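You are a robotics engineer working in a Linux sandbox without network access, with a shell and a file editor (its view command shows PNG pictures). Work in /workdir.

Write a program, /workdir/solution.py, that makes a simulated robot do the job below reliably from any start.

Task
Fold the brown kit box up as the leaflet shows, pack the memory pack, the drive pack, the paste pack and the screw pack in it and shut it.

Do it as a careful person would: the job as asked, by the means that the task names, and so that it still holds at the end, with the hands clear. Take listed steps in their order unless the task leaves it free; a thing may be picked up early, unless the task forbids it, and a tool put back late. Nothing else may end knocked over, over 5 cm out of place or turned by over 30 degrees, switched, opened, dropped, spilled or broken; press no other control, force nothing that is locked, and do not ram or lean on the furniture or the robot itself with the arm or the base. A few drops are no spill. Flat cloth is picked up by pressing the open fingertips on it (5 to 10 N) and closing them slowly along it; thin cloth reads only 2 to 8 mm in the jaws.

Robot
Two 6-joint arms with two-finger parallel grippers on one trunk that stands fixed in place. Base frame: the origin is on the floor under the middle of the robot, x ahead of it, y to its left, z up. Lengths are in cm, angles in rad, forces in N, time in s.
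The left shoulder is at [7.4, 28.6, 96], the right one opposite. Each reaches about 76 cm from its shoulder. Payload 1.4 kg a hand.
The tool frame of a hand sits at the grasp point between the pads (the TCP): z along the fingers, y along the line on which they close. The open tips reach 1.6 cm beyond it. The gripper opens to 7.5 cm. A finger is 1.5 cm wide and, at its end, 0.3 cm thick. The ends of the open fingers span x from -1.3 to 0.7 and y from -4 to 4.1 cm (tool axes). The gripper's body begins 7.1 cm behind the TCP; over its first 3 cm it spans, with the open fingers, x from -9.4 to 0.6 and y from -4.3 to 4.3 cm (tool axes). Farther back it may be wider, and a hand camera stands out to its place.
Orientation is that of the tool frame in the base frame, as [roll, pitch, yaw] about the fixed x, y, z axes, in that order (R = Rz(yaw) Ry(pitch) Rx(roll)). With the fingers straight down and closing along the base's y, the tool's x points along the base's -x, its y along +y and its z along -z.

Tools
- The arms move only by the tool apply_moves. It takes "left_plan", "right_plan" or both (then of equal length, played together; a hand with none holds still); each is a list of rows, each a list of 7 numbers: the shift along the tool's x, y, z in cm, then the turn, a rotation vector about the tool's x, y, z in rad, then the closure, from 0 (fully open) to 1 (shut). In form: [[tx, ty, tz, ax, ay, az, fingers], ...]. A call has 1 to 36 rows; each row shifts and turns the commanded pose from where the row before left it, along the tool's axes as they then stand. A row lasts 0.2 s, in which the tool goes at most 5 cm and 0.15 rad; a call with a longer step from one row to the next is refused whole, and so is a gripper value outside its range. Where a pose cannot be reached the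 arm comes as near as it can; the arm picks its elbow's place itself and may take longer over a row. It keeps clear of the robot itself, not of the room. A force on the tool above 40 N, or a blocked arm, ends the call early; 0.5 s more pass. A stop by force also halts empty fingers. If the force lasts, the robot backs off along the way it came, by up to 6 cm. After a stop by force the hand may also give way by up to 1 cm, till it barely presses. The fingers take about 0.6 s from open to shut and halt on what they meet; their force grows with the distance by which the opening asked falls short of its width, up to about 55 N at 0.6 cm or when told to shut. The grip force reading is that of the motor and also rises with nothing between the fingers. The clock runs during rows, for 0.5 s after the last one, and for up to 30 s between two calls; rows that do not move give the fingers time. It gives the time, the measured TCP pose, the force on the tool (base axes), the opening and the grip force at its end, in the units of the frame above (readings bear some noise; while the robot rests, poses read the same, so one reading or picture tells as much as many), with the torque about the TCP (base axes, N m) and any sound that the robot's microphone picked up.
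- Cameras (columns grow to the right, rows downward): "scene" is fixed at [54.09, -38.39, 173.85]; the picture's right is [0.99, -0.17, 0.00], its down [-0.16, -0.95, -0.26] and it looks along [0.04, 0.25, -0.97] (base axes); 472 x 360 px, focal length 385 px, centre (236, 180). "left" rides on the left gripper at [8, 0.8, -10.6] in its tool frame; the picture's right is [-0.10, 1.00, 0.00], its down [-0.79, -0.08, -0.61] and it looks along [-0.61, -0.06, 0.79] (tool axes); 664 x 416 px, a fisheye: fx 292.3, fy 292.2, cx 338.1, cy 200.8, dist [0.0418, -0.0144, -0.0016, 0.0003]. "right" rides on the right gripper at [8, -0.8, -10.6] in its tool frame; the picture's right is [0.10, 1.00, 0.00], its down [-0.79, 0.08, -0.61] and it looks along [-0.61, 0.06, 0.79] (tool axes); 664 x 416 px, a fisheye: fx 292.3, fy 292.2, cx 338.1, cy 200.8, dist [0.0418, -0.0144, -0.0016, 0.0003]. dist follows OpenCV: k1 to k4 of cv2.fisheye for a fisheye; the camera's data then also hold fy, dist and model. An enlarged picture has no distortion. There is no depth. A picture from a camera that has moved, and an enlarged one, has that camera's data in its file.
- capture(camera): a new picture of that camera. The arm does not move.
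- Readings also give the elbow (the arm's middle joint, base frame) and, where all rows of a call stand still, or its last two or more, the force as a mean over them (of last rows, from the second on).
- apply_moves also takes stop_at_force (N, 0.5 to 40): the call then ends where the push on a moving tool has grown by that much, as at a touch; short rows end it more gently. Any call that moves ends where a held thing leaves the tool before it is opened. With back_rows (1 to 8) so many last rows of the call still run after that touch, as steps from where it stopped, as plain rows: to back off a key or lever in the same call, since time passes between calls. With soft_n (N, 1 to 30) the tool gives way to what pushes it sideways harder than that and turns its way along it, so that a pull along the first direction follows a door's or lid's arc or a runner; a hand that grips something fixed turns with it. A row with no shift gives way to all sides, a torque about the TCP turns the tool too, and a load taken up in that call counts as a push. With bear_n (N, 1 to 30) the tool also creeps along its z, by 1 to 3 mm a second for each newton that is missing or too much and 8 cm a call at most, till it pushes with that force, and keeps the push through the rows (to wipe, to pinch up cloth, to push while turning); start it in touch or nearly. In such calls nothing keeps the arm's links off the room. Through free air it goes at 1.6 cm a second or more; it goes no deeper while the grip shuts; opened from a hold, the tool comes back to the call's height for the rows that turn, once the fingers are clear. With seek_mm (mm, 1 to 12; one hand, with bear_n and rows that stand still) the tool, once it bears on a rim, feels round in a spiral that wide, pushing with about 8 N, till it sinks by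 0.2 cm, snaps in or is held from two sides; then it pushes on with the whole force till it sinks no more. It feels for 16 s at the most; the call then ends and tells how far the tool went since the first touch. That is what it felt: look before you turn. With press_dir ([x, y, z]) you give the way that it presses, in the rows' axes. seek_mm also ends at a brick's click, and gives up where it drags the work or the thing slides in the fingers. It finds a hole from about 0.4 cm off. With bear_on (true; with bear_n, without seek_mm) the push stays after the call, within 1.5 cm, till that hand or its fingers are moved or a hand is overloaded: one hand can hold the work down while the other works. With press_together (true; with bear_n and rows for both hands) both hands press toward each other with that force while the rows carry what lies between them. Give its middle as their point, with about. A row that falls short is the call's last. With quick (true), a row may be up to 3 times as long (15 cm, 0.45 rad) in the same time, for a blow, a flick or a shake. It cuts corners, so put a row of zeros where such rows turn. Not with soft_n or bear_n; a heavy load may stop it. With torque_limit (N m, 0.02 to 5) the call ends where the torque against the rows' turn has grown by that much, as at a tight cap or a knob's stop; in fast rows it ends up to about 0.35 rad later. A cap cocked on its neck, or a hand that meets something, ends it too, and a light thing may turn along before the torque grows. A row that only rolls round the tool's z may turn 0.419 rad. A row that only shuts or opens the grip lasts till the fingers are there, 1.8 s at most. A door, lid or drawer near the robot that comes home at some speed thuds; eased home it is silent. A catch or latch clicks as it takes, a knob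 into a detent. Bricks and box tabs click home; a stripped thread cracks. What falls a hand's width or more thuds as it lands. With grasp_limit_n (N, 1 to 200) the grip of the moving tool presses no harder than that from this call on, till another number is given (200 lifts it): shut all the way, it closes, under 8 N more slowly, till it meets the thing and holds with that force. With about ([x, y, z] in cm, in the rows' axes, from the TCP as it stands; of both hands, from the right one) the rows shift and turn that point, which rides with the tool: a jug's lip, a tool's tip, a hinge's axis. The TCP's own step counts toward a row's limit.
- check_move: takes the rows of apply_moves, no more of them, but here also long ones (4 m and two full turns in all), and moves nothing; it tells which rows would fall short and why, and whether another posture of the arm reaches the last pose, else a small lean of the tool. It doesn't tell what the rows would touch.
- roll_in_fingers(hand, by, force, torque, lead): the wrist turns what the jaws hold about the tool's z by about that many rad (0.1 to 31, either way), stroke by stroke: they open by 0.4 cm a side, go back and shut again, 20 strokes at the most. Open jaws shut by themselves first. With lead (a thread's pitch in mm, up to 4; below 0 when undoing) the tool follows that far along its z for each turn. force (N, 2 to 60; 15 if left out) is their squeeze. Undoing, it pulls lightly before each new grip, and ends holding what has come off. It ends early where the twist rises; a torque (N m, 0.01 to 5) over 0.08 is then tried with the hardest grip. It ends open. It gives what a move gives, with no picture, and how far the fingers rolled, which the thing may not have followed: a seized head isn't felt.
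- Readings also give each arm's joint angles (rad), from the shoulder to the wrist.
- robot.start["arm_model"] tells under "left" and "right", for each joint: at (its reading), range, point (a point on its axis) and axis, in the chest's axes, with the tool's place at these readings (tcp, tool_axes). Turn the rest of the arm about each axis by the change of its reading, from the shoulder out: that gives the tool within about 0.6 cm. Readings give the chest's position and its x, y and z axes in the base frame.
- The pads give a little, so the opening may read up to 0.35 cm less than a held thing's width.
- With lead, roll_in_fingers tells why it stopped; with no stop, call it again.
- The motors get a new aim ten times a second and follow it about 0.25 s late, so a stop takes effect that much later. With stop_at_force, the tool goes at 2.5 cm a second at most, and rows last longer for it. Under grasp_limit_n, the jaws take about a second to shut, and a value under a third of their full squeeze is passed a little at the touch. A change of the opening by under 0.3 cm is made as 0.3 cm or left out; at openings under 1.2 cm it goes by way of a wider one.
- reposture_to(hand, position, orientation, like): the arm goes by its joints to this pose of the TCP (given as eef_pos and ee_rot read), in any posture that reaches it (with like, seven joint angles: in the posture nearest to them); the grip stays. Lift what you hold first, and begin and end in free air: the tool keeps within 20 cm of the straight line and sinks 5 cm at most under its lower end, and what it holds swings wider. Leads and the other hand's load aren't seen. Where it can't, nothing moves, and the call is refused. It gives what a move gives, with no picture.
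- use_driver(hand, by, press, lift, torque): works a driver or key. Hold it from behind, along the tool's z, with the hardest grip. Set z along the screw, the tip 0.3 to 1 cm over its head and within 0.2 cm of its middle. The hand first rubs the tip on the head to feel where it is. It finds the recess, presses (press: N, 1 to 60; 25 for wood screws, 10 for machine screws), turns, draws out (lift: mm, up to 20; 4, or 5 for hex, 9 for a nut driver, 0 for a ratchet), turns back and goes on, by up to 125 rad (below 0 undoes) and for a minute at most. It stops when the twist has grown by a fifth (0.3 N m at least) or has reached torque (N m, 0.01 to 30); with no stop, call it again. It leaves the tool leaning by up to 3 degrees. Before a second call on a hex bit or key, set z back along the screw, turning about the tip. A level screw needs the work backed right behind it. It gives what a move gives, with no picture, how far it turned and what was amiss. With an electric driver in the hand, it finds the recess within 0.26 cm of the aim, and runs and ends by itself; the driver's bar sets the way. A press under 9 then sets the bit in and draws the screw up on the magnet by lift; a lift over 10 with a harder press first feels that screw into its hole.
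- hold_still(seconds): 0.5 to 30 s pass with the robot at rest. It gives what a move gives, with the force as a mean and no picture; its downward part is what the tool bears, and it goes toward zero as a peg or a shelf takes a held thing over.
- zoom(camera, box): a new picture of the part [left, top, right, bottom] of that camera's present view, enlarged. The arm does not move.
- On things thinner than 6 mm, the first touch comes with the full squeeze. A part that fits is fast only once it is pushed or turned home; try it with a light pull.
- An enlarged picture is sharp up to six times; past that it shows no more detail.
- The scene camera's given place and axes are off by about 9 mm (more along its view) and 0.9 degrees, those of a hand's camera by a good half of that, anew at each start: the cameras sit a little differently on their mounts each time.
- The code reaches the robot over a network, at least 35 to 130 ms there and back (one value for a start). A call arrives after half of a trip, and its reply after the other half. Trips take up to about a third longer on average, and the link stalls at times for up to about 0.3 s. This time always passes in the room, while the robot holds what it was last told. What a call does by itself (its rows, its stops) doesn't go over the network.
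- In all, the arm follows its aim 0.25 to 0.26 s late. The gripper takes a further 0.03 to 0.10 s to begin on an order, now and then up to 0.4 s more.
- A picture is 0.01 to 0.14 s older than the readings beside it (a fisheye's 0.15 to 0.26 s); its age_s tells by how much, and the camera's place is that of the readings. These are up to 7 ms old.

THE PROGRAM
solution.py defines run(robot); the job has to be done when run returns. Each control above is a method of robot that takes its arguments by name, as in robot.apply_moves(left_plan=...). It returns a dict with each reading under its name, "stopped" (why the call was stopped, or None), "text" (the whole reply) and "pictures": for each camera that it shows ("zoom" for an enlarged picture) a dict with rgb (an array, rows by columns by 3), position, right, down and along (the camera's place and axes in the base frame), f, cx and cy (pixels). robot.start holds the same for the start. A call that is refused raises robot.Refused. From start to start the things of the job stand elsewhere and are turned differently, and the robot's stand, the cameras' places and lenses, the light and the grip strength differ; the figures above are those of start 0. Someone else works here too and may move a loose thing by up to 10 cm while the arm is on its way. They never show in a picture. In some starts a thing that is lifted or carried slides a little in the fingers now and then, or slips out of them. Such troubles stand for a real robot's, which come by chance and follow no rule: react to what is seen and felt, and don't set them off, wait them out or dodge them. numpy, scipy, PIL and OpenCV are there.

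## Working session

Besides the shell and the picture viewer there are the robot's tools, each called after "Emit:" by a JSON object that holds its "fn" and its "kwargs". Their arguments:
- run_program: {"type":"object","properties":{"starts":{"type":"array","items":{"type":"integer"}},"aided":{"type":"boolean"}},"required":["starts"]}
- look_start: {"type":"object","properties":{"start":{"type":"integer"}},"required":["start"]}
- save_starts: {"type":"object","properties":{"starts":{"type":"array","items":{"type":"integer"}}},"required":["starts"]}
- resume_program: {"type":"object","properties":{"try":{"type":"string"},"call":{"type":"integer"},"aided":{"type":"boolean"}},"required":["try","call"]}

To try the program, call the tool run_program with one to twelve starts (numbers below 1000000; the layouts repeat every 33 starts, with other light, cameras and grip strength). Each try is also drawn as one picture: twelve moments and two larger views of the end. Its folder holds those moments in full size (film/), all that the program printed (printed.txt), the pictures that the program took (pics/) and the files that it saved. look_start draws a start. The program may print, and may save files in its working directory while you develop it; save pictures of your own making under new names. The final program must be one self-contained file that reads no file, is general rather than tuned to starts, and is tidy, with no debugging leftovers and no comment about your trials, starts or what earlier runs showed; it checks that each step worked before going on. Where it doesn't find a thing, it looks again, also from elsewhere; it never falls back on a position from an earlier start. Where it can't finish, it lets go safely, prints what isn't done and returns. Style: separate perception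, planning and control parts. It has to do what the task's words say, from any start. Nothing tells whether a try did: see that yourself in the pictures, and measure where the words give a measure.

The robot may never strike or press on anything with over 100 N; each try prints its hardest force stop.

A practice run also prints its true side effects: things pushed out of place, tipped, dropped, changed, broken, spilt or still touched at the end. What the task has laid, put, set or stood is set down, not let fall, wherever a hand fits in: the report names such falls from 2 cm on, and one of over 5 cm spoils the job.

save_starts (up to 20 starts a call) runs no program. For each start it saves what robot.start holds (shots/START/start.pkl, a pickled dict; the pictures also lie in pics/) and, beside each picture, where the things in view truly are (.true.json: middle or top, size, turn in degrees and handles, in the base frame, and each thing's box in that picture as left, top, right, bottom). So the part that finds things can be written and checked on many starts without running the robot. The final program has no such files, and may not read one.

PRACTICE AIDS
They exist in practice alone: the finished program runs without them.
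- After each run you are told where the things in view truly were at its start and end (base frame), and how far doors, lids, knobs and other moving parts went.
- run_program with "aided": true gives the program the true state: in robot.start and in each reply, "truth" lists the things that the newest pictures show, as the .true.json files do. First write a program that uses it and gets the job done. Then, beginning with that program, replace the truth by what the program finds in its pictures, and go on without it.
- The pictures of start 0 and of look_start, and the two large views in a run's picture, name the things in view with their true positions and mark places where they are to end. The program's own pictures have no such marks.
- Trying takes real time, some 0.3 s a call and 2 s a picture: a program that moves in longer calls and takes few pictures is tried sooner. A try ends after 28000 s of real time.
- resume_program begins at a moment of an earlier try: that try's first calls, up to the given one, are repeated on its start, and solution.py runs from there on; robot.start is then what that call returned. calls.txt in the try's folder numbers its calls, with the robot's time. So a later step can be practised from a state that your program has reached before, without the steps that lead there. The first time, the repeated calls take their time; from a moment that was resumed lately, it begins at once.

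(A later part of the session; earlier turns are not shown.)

View /workdir/tmp/s.png

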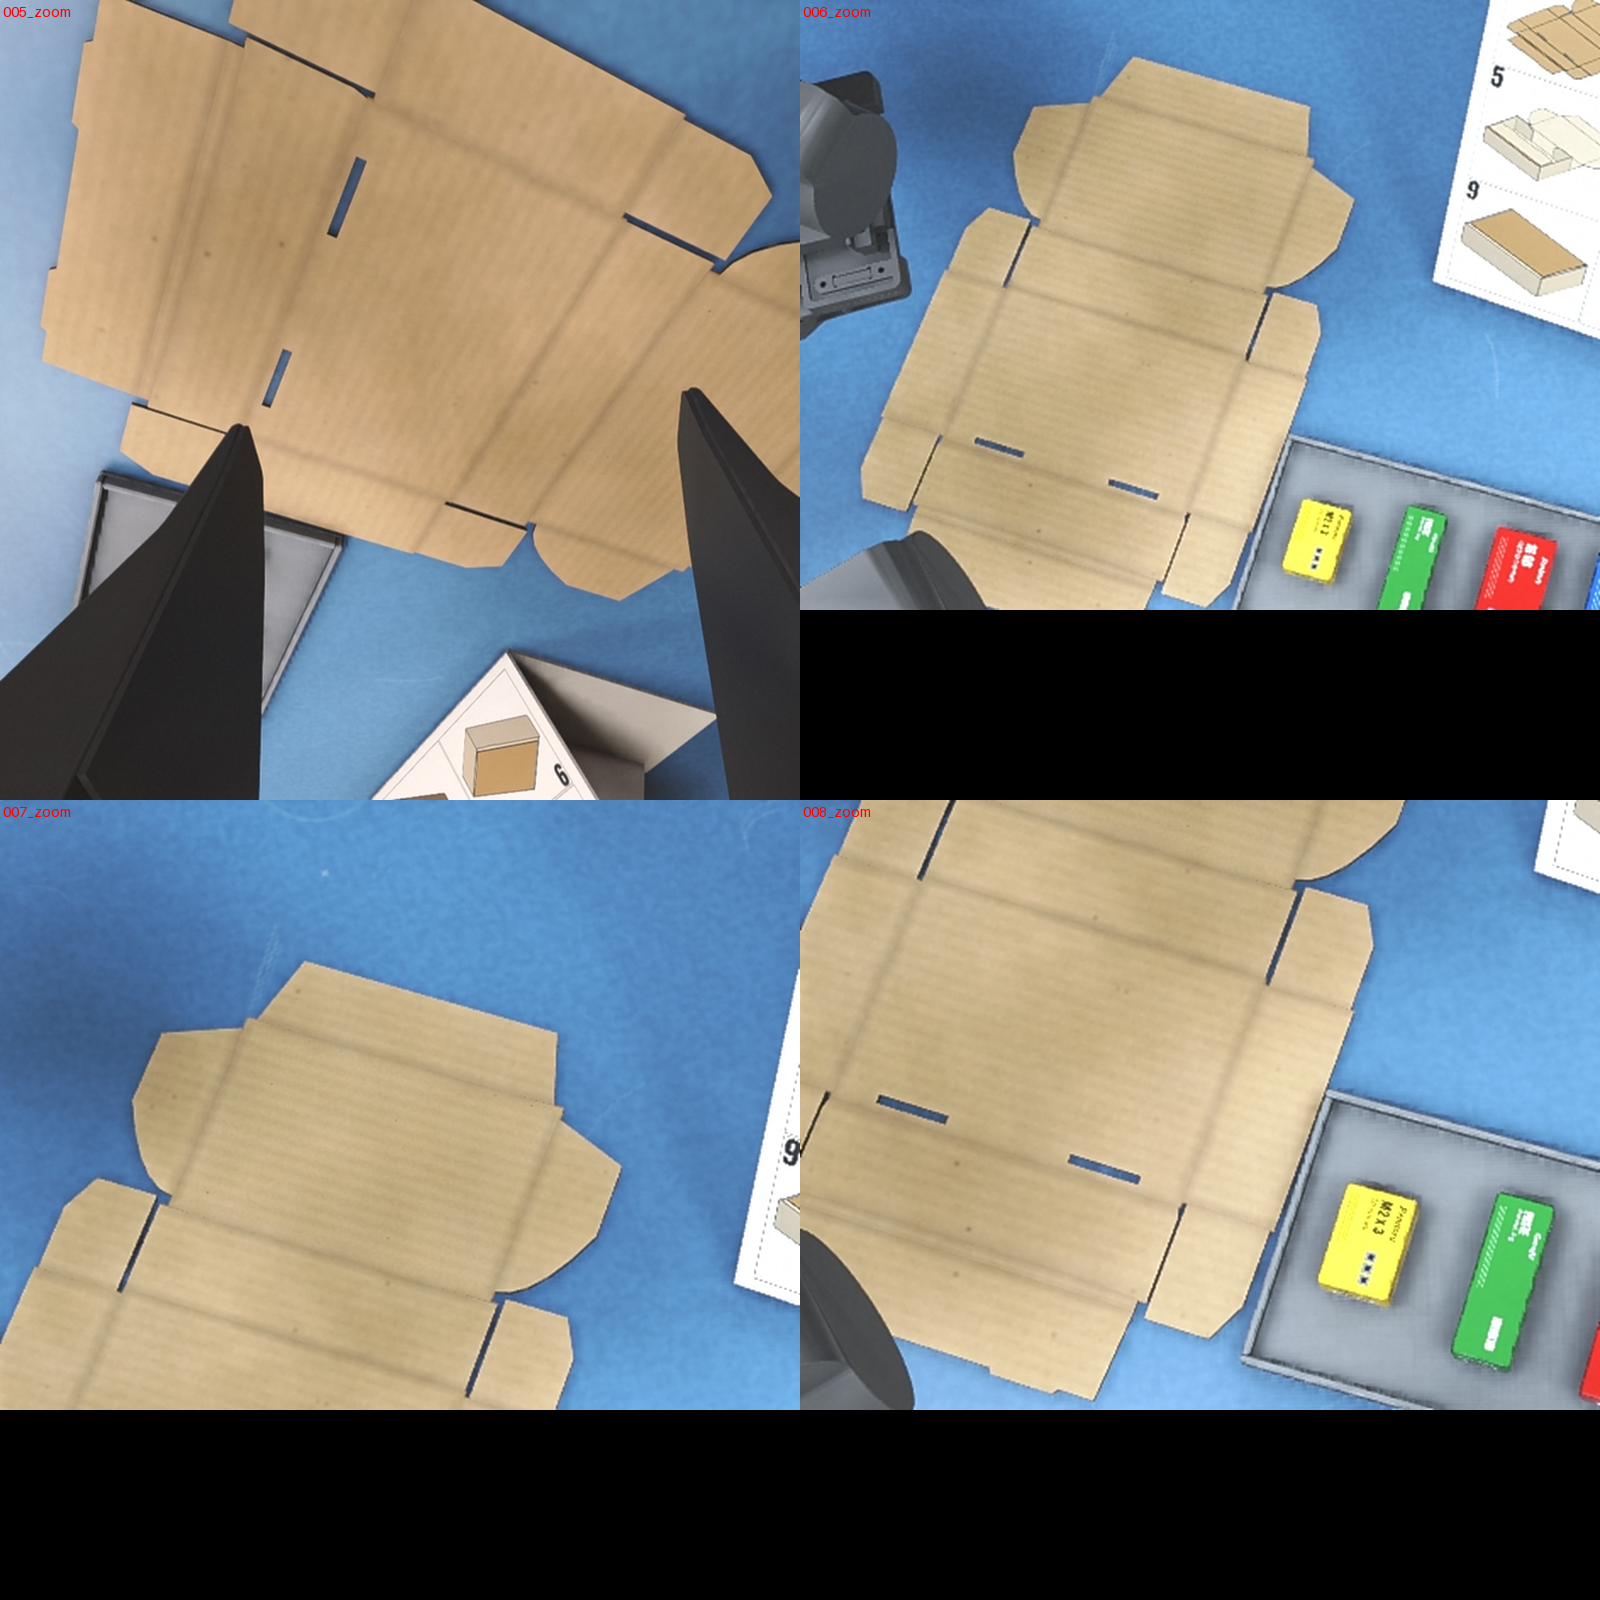

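```bash
cd /workdir; cat > solution.py <<'E'
import json,time,os,numpy as np
def run(robot):
    r=robot.start
    def p(tag,r): print(tag,r['t'],r['left_eef_pos'],r['left_ee_rot'],r['left_ft_force'],r['left_joint angles'])
    p('start',r)
    Z=[0]*7
    for i in range(2): p('zero',robot.apply_moves(left_plan=[Z]))
    p('fwd10',robot.apply_moves(left_plan=[[-2,0,0,0,0,0,0]]*5))
    for i in range(2): p('zero',robot.apply_moves(left_plan=[Z]))
    p('down10',robot.apply_moves(left_plan=[[0,0,2,0,0,0,0]]*5))
    for i in range(2): p('zero',robot.apply_moves(left_plan=[Z]))
    for nm,d in (('up',[0,0,-.5]),('down',[0,0,.5]),('fwd',[-.5,0,0]),('back',[.5,0,0]),('left',[0,.5,0]),('right',[0,-.5,0])):
        for i in range(7): p(nm,robot.apply_moves(left_plan=[d+[0,0,0,0]]))
    for nm,d in (('up',[0,0,-.25]),('down',[0,0,.25])):
        p(nm+'5slow',robot.apply_moves(left_plan=[d+[0,0,0,0]]*20))
        p('zero',robot.apply_moves(left_plan=[Z]*10))
E
```

```text
(no output)
```

Emit:
{"fn": "run_program", "kwargs": {"starts": [25]}}

```text
start 25: the program ran to its end; ended at 55 s after 54 calls; force stops 0; side effects: none; picture: runs/005_start25/film.png
truly, at the start (base frame, cm): brown kit box middle [44.1, 6.3, 74.1], turned -32.0 degrees; memory pack middle [69.1, -14.9, 75.2], turned -120.0 degrees; brown kit box inside top [44.2, 6.4, 74.3], turned -32.0 degrees; drive pack middle [75.2, -18.4, 75.2], turned -120.0 degrees; paste pack middle [63.0, -11.4, 75.3], turned -120.0 degrees; screw pack middle [57.2, -8.1, 75.3], turned -120.0 degrees; brown kit box left side middle [34.2, 12.3, 74.1], turned to 0.0 degrees (shut 90.0, open 0.0); brown kit box left front ear middle [29.6, 4.9, 74.1], turned to -0.0 degrees (shut 90.0, open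 0.0); brown kit box front wall middle [39.6, -1.0, 74.1], turned to -0.0 degrees (shut 90.0, open 0.0); brown kit box left back ear middle [38.7, 19.6, 74.1], turned to 0.0 degrees (shut 90.0, open 0.0); brown kit box wall top middle [38.1, -3.4, 74.1], turned to -0.0 degrees (shut 90.0, open 0.0); brown kit box inner wall middle [36.7, -5.7, 74.1], turned to -0.0 degrees (shut 90.0, open 0.0); brown kit box back wall middle [48.6, 13.6, 74.1], turned to -0.0 degrees (shut 90.0, open 0.0); brown kit box left lid wing middle [44.0, 26.2, 74.1], turned to 0.0 degrees (shut 90.0, open 0.0); brown kit box right side middle [53.9, 0.2, 74.1], turned to 0.0 degrees (shut 90.0, open 0.0); brown kit box right front ear middle [49.3, -7.2, 74.1], turned to -0.0 degrees (shut 90.0, open 0.0)
truly, at the end (base frame, cm): brown kit box middle [44.1, 6.3, 74.1], turned -32.0 degrees; memory pack middle [69.1, -14.9, 75.2], turned -120.0 degrees; brown kit box inside top [44.2, 6.4, 74.3], turned -32.0 degrees; drive pack middle [75.2, -18.4, 75.2], turned -120.0 degrees; paste pack middle [63.0, -11.4, 75.3], turned -120.0 degrees; screw pack middle [57.2, -8.1, 75.3], turned -120.0 degrees; brown kit box back wall middle [48.6, 13.6, 74.1], turned to -0.0 degrees (shut 90.0, open 0.0); brown kit box left side middle [34.2, 12.3, 74.1], turned to 0.0 degrees (shut 90.0, open 0.0); brown kit box front wall middle [39.6, -1.0, 74.1], turned to -0.0 degrees (shut 90.0, open 0.0); brown kit box left back ear middle [38.7, 19.6, 74.1], turned to 0.0 degrees (shut 90.0, open 0.0); brown kit box wall top middle [38.1, -3.4, 74.1], turned to -0.0 degrees (shut 90.0, open 0.0); brown kit box left front ear middle [29.6, 4.9, 74.1], turned to -0.0 degrees (shut 90.0, open 0.0); brown kit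 box right side middle [53.9, 0.2, 74.1], turned to 0.0 degrees (shut 90.0, open 0.0); brown kit box lid middle [52.8, 20.4, 74.1], turned to -0.0 degrees (shut 90.0, open 0.0); brown kit box inner wall middle [36.7, -5.7, 74.1], turned to -0.0 degrees (shut 90.0, open 0.0); brown kit box right back ear middle [58.4, 7.5, 74.1], turned to 0.0 degrees (shut 90.0, open 0.0)
truly, parts that move: brown kit box left side turns from 90 (shut) to 0 (open) degrees: 0 at the start, 0 to 0 on the way, 0 at the end; brown kit box left front ear turns from 90 (shut) to 0 (open) degrees: -0 at the start, -0 to -0 on the way, -0 at the end; brown kit box front wall turns from 90 (shut) to 0 (open) degrees: -0 at the start, -0 to -0 on the way, -0 at the end; brown kit box left back ear turns from 90 (shut) to 0 (open) degrees: 0 at the start, 0 to 0 on the way, 0 at the end; brown kit box wall top turns from 90 (shut) to 0 (open) degrees: -0 at the start, -0 to -0 on the way, -0 at the end; brown kit box inner wall turns from 90 (shut) to 0 (open) degrees: -0 at the start, -0 to -0 on the way, -0 at the end; brown kit box back wall turns from 90 (shut) to 0 (open) degrees: -0 at the start, -0 to -0 on the way, -0 at the end; brown kit box left lid wing turns from 90 (shut) to 0 (open) degrees: 0 at the start, 0 to 0 on the way, 0 at the end
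3.53, 9.27, 84.74] [3.124, -0.009, 3.14] [5.9, -2.3, -0.5] [0.464, 0.874, 0.0, 1.105, 1.178, 1.583, 0.463]
back 28.7 [43.0, 9.24, 84.84] [3.124, -0.007, -3.142] [7.1, -1.9, -1.1] [0.469, 0.85, 0.0, 1.143, 1.161, 1.583, 0.469]
back 29.5 [42.43, 9.23, 84.83] [3.126, -0.006, 3.14] [4.7, -2.4, -0.3] [0.475, 0.827, 0.0, 1.187, 1.141, 1.583, 0.473]
left 30.3 [42.28, 9.49, 84.76] [3.124, -0.009, -3.14] [5.1, -3.3, 0.4] [0.471, 0.819, 0.0, 1.204, 1.134, 1.583, 0.473]
left 31.1 [42.24, 9.77, 84.7] [3.124, -0.007, -3.14] [4.1, -2.8, 0.7] [0.466, 0.81, 0.0, 1.222, 1.124, 1.583, 0.468]
left 31.9 [42.3, 10.37, 84.72] [3.124, -0.007, -3.138] [5.8, -3.0, -0.3] [0.454, 0.799, 0.0, 1.237, 1.117, 1.583, 0.457]
left 32.6 [42.25, 10.73, 84.89] [3.126, -0.005, -3.14] [5.5, -3.3, -0.9] [0.447, 0.789, 0.0, 1.251, 1.114, 1.583, 0.449]
left 33.4 [42.24, 11.2, 84.89] [3.124, -0.007, -3.138] [3.9, -2.6, -0.4] [0.438, 0.78, 0.0, 1.265, 1.108, 1.583, 0.44]
left 34.2 [42.29, 11.77, 84.93] [3.124, -0.007, -3.138] [4.1, -2.6, 0.1] [0.426, 0.771, 0.0, 1.281, 1.103, 1.583, 0.429]
left 34.9 [42.28, 12.22, 84.93] [3.124, -0.007, -3.14] [5.4, -3.0, -0.2] [0.417, 0.763, 0.0, 1.295, 1.096, 1.583, 0.419]
right 35.7 [42.19, 12.09, 84.9] [3.124, -0.009, -3.141] [-1.8, 1.5, -1.6] [0.421, 0.764, 0.0, 1.293, 1.098, 1.583, 0.421]
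right 36.5 [42.42, 11.73, 85.17] [3.13, 0.002, -3.142] [-1.3, 1.0, -0.3] [0.426, 0.764, 0.0, 1.281, 1.1, 1.583, 0.426]
right 37.2 [42.55, 11.11, 85.47] [3.135, 0.014, 3.14] [-4.0, 2.7, -1.8] [0.436, 0.764, 0.0, 1.267, 1.101, 1.583, 0.435]
right 38.0 [42.52, 10.69, 85.61] [3.136, 0.017, -3.141] [-6.1, 3.5, -0.5] [0.445, 0.764, 0.0, 1.26, 1.105, 1.583, 0.445]
right 38.8 [42.61, 10.14, 85.68] [3.138, 0.021, 3.14] [-3.8, 3.1, 0.2] [0.456, 0.775, 0.0, 1.237, 1.112, 1.583, 0.454]
right 39.5 [42.58, 9.62, 85.61] [3.138, 0.019, 3.14] [-6.4, 3.6, -0.5] [0.466, 0.787, 0.0, 1.222, 1.119, 1.583, 0.464]
right 40.3 [42.66, 9.12, 85.64] [3.138, 0.019, 3.142] [-6.6, 4.4, -0.2] [0.475, 0.799, 0.0, 1.197, 1.129, 1.583, 0.475]
up5slow 44.9 [42.45, 9.14, 89.5] [3.126, -0.005, 3.142] [-0.2, 0.7, -1.6] [0.476, 0.799, 0.0, 1.047, 1.307, 1.583, 0.476]
zero 47.5 [42.46, 9.12, 89.52] [3.126, -0.003, 3.142] [0.6, 0.6, -1.1] [0.476, 0.799, 0.0, 1.045, 1.306, 1.583, 0.476]
down5slow 52.0 [42.69, 8.92, 86.03] [3.14, 0.021, 3.14] [0.0, 0.4, 1.5] [0.478, 0.798, 0.0, 1.183, 1.141, 1.583, 0.476]
zero 54.6 [42.68, 8.93, 86.02] [3.14, 0.021, 3.14] [0.7, 0.1, 1.1] [0.478, 0.798, 0.0, 1.183, 1.143, 1.583, 0.476]
```

```bash
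cd /workdir; cat runs/005_start25/printed.txt
```

```text
start 0.0 [32.43, 8.86, 95.26] [3.136, 0.009, 3.141] [-0.4, 0.4, 0.0] [0.606, 0.391, 0.0, 1.463, 1.285, 1.581, 0.606]
zero 0.8 [32.42, 8.87, 95.26] [3.136, 0.009, -3.14] [-0.2, -0.3, 0.3] [0.606, 0.391, 0.0, 1.463, 1.285, 1.581, 0.606]
zero 1.6 [32.42, 8.87, 95.26] [3.136, 0.009, -3.14] [-0.2, 0.9, 0.0] [0.606, 0.391, 0.0, 1.463, 1.285, 1.581, 0.606]
fwd10 3.2 [42.18, 8.78, 95.58] [3.138, 0.018, -3.138] [-8.5, 4.4, -3.1] [0.485, 0.792, 0.0, 0.813, 1.522, 1.583, 0.489]
zero 4.0 [42.22, 8.77, 95.58] [3.138, 0.019, -3.138] [-4.6, 3.5, -2.1] [0.485, 0.792, 0.0, 0.813, 1.522, 1.583, 0.49]
zero 4.7 [42.22, 8.78, 95.58] [3.138, 0.019, -3.138] [-6.0, 3.4, -1.7] [0.485, 0.792, 0.0, 0.813, 1.522, 1.583, 0.49]
down10 6.3 [42.6, 8.74, 86.04] [3.14, 0.024, -3.14] [0.6, -0.8, 0.5] [0.482, 0.794, 0.0, 1.189, 1.138, 1.583, 0.485]
zero 7.1 [42.59, 8.74, 86.03] [3.14, 0.023, -3.14] [-0.8, 0.0, 0.8] [0.482, 0.794, 0.0, 1.189, 1.138, 1.583, 0.485]
zero 7.9 [42.59, 8.75, 86.03] [3.14, 0.023, -3.14] [-0.1, 0.0, 1.8] [0.482, 0.796, 0.0, 1.189, 1.138, 1.583, 0.485]
up 8.7 [42.42, 8.85, 86.06] [3.137, 0.016, -3.14] [-5.9, 2.5, -1.1] [0.482, 0.796, 0.0, 1.189, 1.147, 1.583, 0.485]
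up 9.4 [42.52, 8.85, 86.35] [3.137, 0.016, -3.14] [-4.6, 1.1, -0.9] [0.482, 0.796, 0.0, 1.175, 1.159, 1.583, 0.483]
up 10.2 [42.48, 8.88, 86.77] [3.135, 0.012, -3.14] [-6.3, 2.9, -1.5] [0.482, 0.796, 0.0, 1.159, 1.18, 1.583, 0.483]
up 11.0 [42.53, 8.83, 87.22] [3.135, 0.012, -3.14] [-4.5, 1.0, -1.2] [0.482, 0.796, 0.0, 1.141, 1.197, 1.583, 0.483]
up 11.7 [42.5, 8.87, 87.62] [3.133, 0.008, -3.14] [-3.4, 2.1, 0.1] [0.482, 0.796, 0.0, 1.126, 1.216, 1.583, 0.483]
up 12.5 [42.36, 8.93, 87.76] [3.129, 0.003, -3.14] [-1.4, 0.4, -1.1] [0.482, 0.796, 0.0, 1.122, 1.227, 1.583, 0.483]
up 13.3 [42.23, 9.0, 88.14] [3.127, -0.004, -3.14] [-0.2, -0.6, -1.2] [0.482, 0.794, 0.0, 1.108, 1.248, 1.583, 0.483]
down 14.1 [42.25, 8.93, 88.1] [3.127, -0.002, -3.14] [1.3, -0.5, 0.2] [0.482, 0.796, 0.0, 1.11, 1.244, 1.583, 0.483]
down 14.8 [42.43, 8.89, 87.99] [3.131, 0.005, -3.14] [2.4, -1.6, 1.0] [0.482, 0.796, 0.0, 1.112, 1.234, 1.583, 0.483]
down 15.6 [42.6, 8.8, 87.72] [3.135, 0.014, -3.14] [1.2, -1.7, 1.9] [0.482, 0.796, 0.0, 1.121, 1.216, 1.583, 0.483]
down 16.4 [42.42, 8.87, 87.07] [3.133, 0.01, -3.14] [1.5, -0.3, 0.7] [0.482, 0.796, 0.0, 1.15, 1.192, 1.583, 0.483]
down 17.1 [42.39, 8.9, 86.64] [3.135, 0.01, -3.14] [0.5, -0.5, 1.0] [0.482, 0.794, 0.0, 1.168, 1.173, 1.583, 0.483]
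down 17.9 [42.51, 8.88, 86.33] [3.137, 0.016, -3.14] [0.8, -0.5, 1.8] [0.482, 0.796, 0.0, 1.178, 1.157, 1.583, 0.483]
down 18.7 [42.65, 8.75, 86.0] [3.14, 0.023, -3.14] [0.1, 0.1, 1.1] [0.482, 0.798, 0.0, 1.183, 1.14, 1.583, 0.483]
fwd 19.5 [42.77, 8.86, 85.53] [3.135, 0.012, -3.14] [-8.8, 5.0, -2.1] [0.478, 0.817, 0.0, 1.171, 1.145, 1.583, 0.48]
fwd 20.2 [43.48, 8.81, 85.63] [3.138, 0.02, -3.138] [-5.0, 2.3, -1.3] [0.473, 0.838, 0.0, 1.127, 1.159, 1.583, 0.476]
fwd 21.0 [43.93, 8.66, 85.65] [3.138, 0.02, -3.138] [-6.3, 2.5, -0.5] [0.469, 0.862, 0.0, 1.086, 1.178, 1.583, 0.473]
fwd 21.8 [44.52, 8.66, 85.66] [3.138, 0.021, -3.138] [-5.2, 1.8, 0.6] [0.466, 0.887, 0.0, 1.04, 1.197, 1.583, 0.469]
fwd 22.5 [44.99, 8.69, 85.66] [3.138, 0.02, -3.138] [-10.6, 4.8, -1.1] [0.461, 0.913, 0.0, 0.993, 1.222, 1.583, 0.464]
fwd 23.3 [45.43, 8.54, 85.76] [3.138, 0.02, -3.138] [-10.0, 4.2, -0.8] [0.459, 0.937, 0.0, 0.944, 1.244, 1.583, 0.463]
fwd 24.1 [45.96, 8.58, 85.68] [3.138, 0.02, -3.138] [-10.4, 3.8, -1.0] [0.454, 0.963, 0.0, 0.899, 1.264, 1.583, 0.457]
back 24.9 [45.43, 8.84, 85.06] [3.129, 0.002, -3.14] [9.4, -4.7, -0.2] [0.454, 0.958, 0.0, 0.934, 1.253, 1.583, 0.456]
back 25.6 [44.86, 9.03, 84.57] [3.123, -0.01, -3.14] [5.6, -3.7, -0.6] [0.456, 0.948, 0.0, 0.977, 1.234, 1.583, 0.457]
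back 26.4 [44.46, 9.07, 84.7] [3.124, -0.007, 3.14] [5.7, -3.4, 0.9] [0.459, 0.918, 0.0, 1.025, 1.213, 1.583, 0.457]
back 27.2 [43.93, 9.28, 84.69] [3.124, -0.009, 3.14] [1.1, -1.1, -0.3] [0.459, 0.892, 0.0, 1.073, 1.19, 1.583, 0.459]
back 28.0 [43.53, 9.27, 84.74] [3.124, -0.009, 3.14] [5.9, -2.3, -0.5] [0.464, 0.874, 0.0, 1.105, 1.178, 1.583, 0.463]
back 28.7 [43.0, 9.24, 84.84] [3.124, -0.007, -3.142] [7.1, -1.9, -1.1] [0.469, 0.85, 0.0, 1.143, 1.161, 1.583, 0.469]
back 29.5 [42.43, 9.23, 84.83] [3.126, -0.006, 3.14] [4.7, -2.4, -0.3] [0.475, 0.827, 0.0, 1.187, 1.141, 1.583, 0.473]
left 30.3 [42.28, 9.49, 84.76] [3.124, -0.009, -3.14] [5.1, -3.3, 0.4] [0.471, 0.819, 0.0, 1.204, 1.134, 1.583, 0.473]
left 31.1 [42.24, 9.77, 84.7] [3.124, -0.007, -3.14] [4.1, -2.8, 0.7] [0.466, 0.81, 0.0, 1.222, 1.124, 1.583, 0.468]
left 31.9 [42.3, 10.37, 84.72] [3.124, -0.007, -3.138] [5.8, -3.0, -0.3] [0.454, 0.799, 0.0, 1.237, 1.117, 1.583, 0.457]
left 32.6 [42.25, 10.73, 84.89] [3.126, -0.005, -3.14] [5.5, -3.3, -0.9] [0.447, 0.789, 0.0, 1.251, 1.114, 1.583, 0.449]
left 33.4 [42.24, 11.2, 84.89] [3.124, -0.007, -3.138] [3.9, -2.6, -0.4] [0.438, 0.78, 0.0, 1.265, 1.108, 1.583, 0.44]
left 34.2 [42.29, 11.77, 84.93] [3.124, -0.007, -3.138] [4.1, -2.6, 0.1] [0.426, 0.771, 0.0, 1.281, 1.103, 1.583, 0.429]
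left 34.9 [42.28, 12.22, 84.93] [3.124, -0.007, -3.14] [5.4, -3.0, -0.2] [0.417, 0.763, 0.0, 1.295, 1.096, 1.583, 0.419]
right 35.7 [42.19, 12.09, 84.9] [3.124, -0.009, -3.141] [-1.8, 1.5, -1.6] [0.421, 0.764, 0.0, 1.293, 1.098, 1.583, 0.421]
right 36.5 [42.42, 11.73, 85.17] [3.13, 0.002, -3.142] [-1.3, 1.0, -0.3] [0.426, 0.764, 0.0, 1.281, 1.1, 1.583, 0.426]
right 37.2 [42.55, 11.11, 85.47] [3.135, 0.014, 3.14] [-4.0, 2.7, -1.8] [0.436, 0.764, 0.0, 1.267, 1.101, 1.583, 0.435]
right 38.0 [42.52, 10.69, 85.61] [3.136, 0.017, -3.141] [-6.1, 3.5, -0.5] [0.445, 0.764, 0.0, 1.26, 1.105, 1.583, 0.445]
right 38.8 [42.61, 10.14, 85.68] [3.138, 0.021, 3.14] [-3.8, 3.1, 0.2] [0.456, 0.775, 0.0, 1.237, 1.112, 1.583, 0.454]
right 39.5 [42.58, 9.62, 85.61] [3.138, 0.019, 3.14] [-6.4, 3.6, -0.5] [0.466, 0.787, 0.0, 1.222, 1.119, 1.583, 0.464]
right 40.3 [42.66, 9.12, 85.64] [3.138, 0.019, 3.142] [-6.6, 4.4, -0.2] [0.475, 0.799, 0.0, 1.197, 1.129, 1.583, 0.475]
up5slow 44.9 [42.45, 9.14, 89.5] [3.126, -0.005, 3.142] [-0.2, 0.7, -1.6] [0.476, 0.799, 0.0, 1.047, 1.307, 1.583, 0.476]
zero 47.5 [42.46, 9.12, 89.52] [3.126, -0.003, 3.142] [0.6, 0.6, -1.1] [0.476, 0.799, 0.0, 1.045, 1.306, 1.583, 0.476]
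down5slow 52.0 [42.69, 8.92, 86.03] [3.14, 0.021, 3.14] [0.0, 0.4, 1.5] [0.478, 0.798, 0.0, 1.183, 1.141, 1.583, 0.476]
zero 54.6 [42.68, 8.93, 86.02] [3.14, 0.021, 3.14] [0.7, 0.1, 1.1] [0.478, 0.798, 0.0, 1.183, 1.143, 1.583, 0.476]
```

```bash
cd /workdir; python3 - <<'E'
import pickle,numpy as np
from scipy.spatial.transform import Rotation as Rot
np.set_printoptions(precision=3,suppress=True,linewidth=150)
for side in ('left','right'):
    out=[]
    for n in range(33):
        s=pickle.load(open(f'shots/{n}/start.pkl','rb')); m=s['arm_model'][side]
        idx=[0,1,3,4,5,6]
        P=np.array(m['point'])[idx];A=np.array(m['axis'])[idx];q=np.array(m['at'])[idx]
        A/=np.linalg.norm(A,axis=1)[:,None]
        t=np.array(m['tcp']);R=np.array(m['tool_axes']).T
        tgt=np.array([0,0,0,0,np.pi/2,0]); tgt[2]=np.pi/2
        for j in range(5,-1,-1):
            r=Rot.from_rotvec(A[j]*(tgt[j]-q[j])).as_matrix()
            t=P[j]+r@(t-P[j]);R=r@R
            for k in range(j+1,6): P[k]=P[j]+r@(P[k]-P[j]);A[k]=r@A[k]
        out.append(np.vstack([P,A,t,R]))
    out=np.array(out); print(side);print(np.hstack([out.mean(0),out.std(0)]))
    print(m['range'])
E
```

```text
left
[[ 6.    30.    -4.09   0.     0.     0.   ]
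 [ 8.001 29.998 -0.     0.003  0.003  0.   ]
 [ 7.999 29.998 26.4    0.004  0.003  0.003]
 [32.499 29.998 32.4    0.003  0.003  0.003]
 [39.899 30.001 36.35   0.005  0.003  0.005]
 [43.43  30.001 32.4    0.003  0.004  0.005]
 [ 0.     0.    -1.     0.     0.     0.   ]
 [-0.     1.     0.     0.     0.     0.   ]
 [-0.     1.    -0.     0.     0.     0.   ]
 [-0.     1.     0.     0.     0.     0.   ]
 [ 0.    -0.     1.     0.     0.     0.   ]
 [-1.     0.     0.     0.     0.     0.   ]
 [56.529 30.    28.     0.004  0.004  0.006]
 [ 0.    -0.     1.     0.     0.     0.   ]
 [ 0.     1.    -0.     0.     0.     0.   ]
 [-1.     0.    -0.     0.     0.     0.   ]]
[[-2.58309, 3.01942], [-1.53589, 2.05949], [0.0, 0.0], [0.03491, 3.05433], [-1.53589, 1.53589], [0.03491, 3.10669], [-2.05949, 2.05949]]
right
[[  6.    -30.     -4.09    0.      0.      0.   ]
 [  8.    -29.997  -0.      0.003   0.003   0.   ]
 [  7.999 -29.997  26.401   0.003   0.003   0.003]
 [ 32.5   -29.997  32.401   0.004   0.003   0.004]
 [ 39.9   -30.     36.351   0.006   0.003   0.007]
 [ 43.43  -29.999  32.401   0.005   0.004   0.006]
 [  0.      0.      1.      0.      0.      0.   ]
 [  0.      1.      0.      0.      0.      0.   ]
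 [  0.      1.      0.      0.      0.      0.   ]
 [  0.      1.     -0.      0.      0.      0.   ]
 [  0.     -0.     -1.      0.      0.      0.   ]
 [  1.     -0.      0.      0.      0.      0.   ]
 [ 56.529 -30.     28.      0.005   0.004   0.007]
 [  0.      0.      1.      0.      0.      0.   ]
 [ -0.      1.     -0.      0.      0.      0.   ]
 [ -1.      0.      0.      0.      0.      0.   ]]
[[-2.58309, 3.01942], [-1.53589, 2.05949], [0.0, 0.0], [0.03491, 3.05433], [-1.53589, 1.53589], [0.03491, 3.10669], [-2.05949, 2.05949]]
```

```bash
cd /workdir; cat > maps.py <<'E'
import pickle,json,numpy as np,cv2
def truth(n):
    T={}
    for c in ['scene','left','right']:
        for t in json.load(open(f'shots/{n}/pics/000_{c}.true.json'))['things']: T[t['name']]=t
    return T
if __name__=='__main__':
  S=2.6
  tiles=[]
  for n in range(33):
    s=pickle.load(open(f'shots/{n}/start.pkl','rb'));p=s['pictures']['scene']
    ys=60-np.arange(int(120*S))/S; xs=100-np.arange(int(100*S))/S
    X,Y=np.meshgrid(xs,ys,indexing='ij')
    d=np.stack([X,Y,0*X+74],-1)-p['position']
    z=d@p['along'];u=p['cx']+p['f']*(d@p['right'])/z;v=p['cy']+p['f']*(d@p['down'])/z
    im=cv2.remap(p['rgb'],u.astype('f4'),v.astype('f4'),cv2.INTER_LINEAR)
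    px=lambda x,y:(int((60-y)*S),int((100-x)*S))
    for y in (30,-30):
        cv2.circle(im,px(6,y),int(48*S),(255,0,255),1);cv2.circle(im,px(6,y),int(66*S),(0,255,0),1)
    cv2.circle(im,px(40,0),3,(255,0,0),-1)
    cv2.putText(im,str(n),(5,20),0,0.7,(255,0,0),2)
    tiles.append(im)
    T=truth(n)
    print(n,[ (round(np.hypot(T[k]['centre'][0]-6,T[k]['centre'][1]-30)),round(np.hypot(T[k]['centre'][0]-6,T[k]['centre'][1]+30))) for k in ('brown kit box','drive pack','memory pack','paste pack','screw pack')])
  tiles+=[0*tiles[0]]*3
  im=np.vstack([np.hstack(tiles[i*6:i*6+6]) for i in range(6)])
  cv2.imwrite('tmp/s.png',im[...,::-1])
E
python3 maps.py
```

```text
0 [(40, 51), (68, 60), (74, 61), (81, 63), (87, 66)]
1 [(45, 68), (69, 44), (62, 43), (55, 43), (49, 44)]
2 [(26, 60), (68, 43), (62, 43), (55, 43), (50, 45)]
3 [(33, 60), (62, 72), (59, 66), (57, 59), (56, 52)]
4 [(24, 55), (55, 65), (53, 58), (52, 51), (52, 45)]
5 [(34, 55), (59, 66), (63, 63), (67, 60), (71, 58)]
6 [(46, 70), (51, 49), (53, 44), (57, 39), (61, 35)]
7 [(43, 57), (85, 73), (78, 69), (71, 65), (65, 62)]
8 [(40, 58), (76, 52), (74, 56), (72, 61), (71, 65)]
9 [(44, 58), (70, 69), (68, 62), (67, 56), (66, 50)]
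10 [(34, 62), (69, 73), (65, 66), (61, 59), (59, 52)]
11 [(42, 52), (61, 47), (65, 54), (69, 61), (73, 68)]
12 [(22, 54), (68, 53), (64, 56), (60, 59), (56, 62)]
13 [(32, 52), (60, 69), (59, 63), (59, 57), (60, 51)]
14 [(40, 57), (71, 70), (69, 63), (67, 57), (66, 51)]
15 [(31, 55), (72, 56), (68, 58), (65, 62), (62, 65)]
16 [(44, 67), (73, 79), (73, 74), (74, 70), (76, 66)]
17 [(44, 64), (69, 50), (62, 45), (55, 42), (49, 39)]
18 [(38, 57), (71, 72), (69, 65), (68, 59), (67, 53)]
19 [(39, 62), (70, 46), (65, 47), (60, 49), (55, 52)]
20 [(37, 55), (64, 65), (63, 58), (62, 52), (62, 46)]
21 [(43, 51), (68, 50), (70, 57), (73, 64), (76, 70)]
22 [(36, 55), (65, 51), (66, 57), (68, 64), (70, 70)]
23 [(27, 52), (51, 42), (53, 49), (56, 56), (60, 63)]
24 [(43, 49), (73, 73), (71, 66), (69, 60), (68, 54)]
25 [(45, 53), (84, 70), (77, 65), (70, 60), (64, 56)]
26 [(40, 55), (65, 64), (63, 57), (63, 51), (62, 45)]
27 [(28, 62), (69, 65), (63, 58), (58, 52), (53, 46)]
28 [(45, 54), (72, 70), (74, 67), (77, 63), (80, 61)]
29 [(40, 53), (75, 71), (71, 64), (68, 57), (66, 50)]
30 [(39, 62), (48, 37), (55, 39), (62, 41), (69, 45)]
31 [(33, 59), (61, 69), (59, 62), (58, 55), (57, 49)]
32 [(40, 56), (64, 49), (63, 55), (64, 61), (65, 67)]
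```

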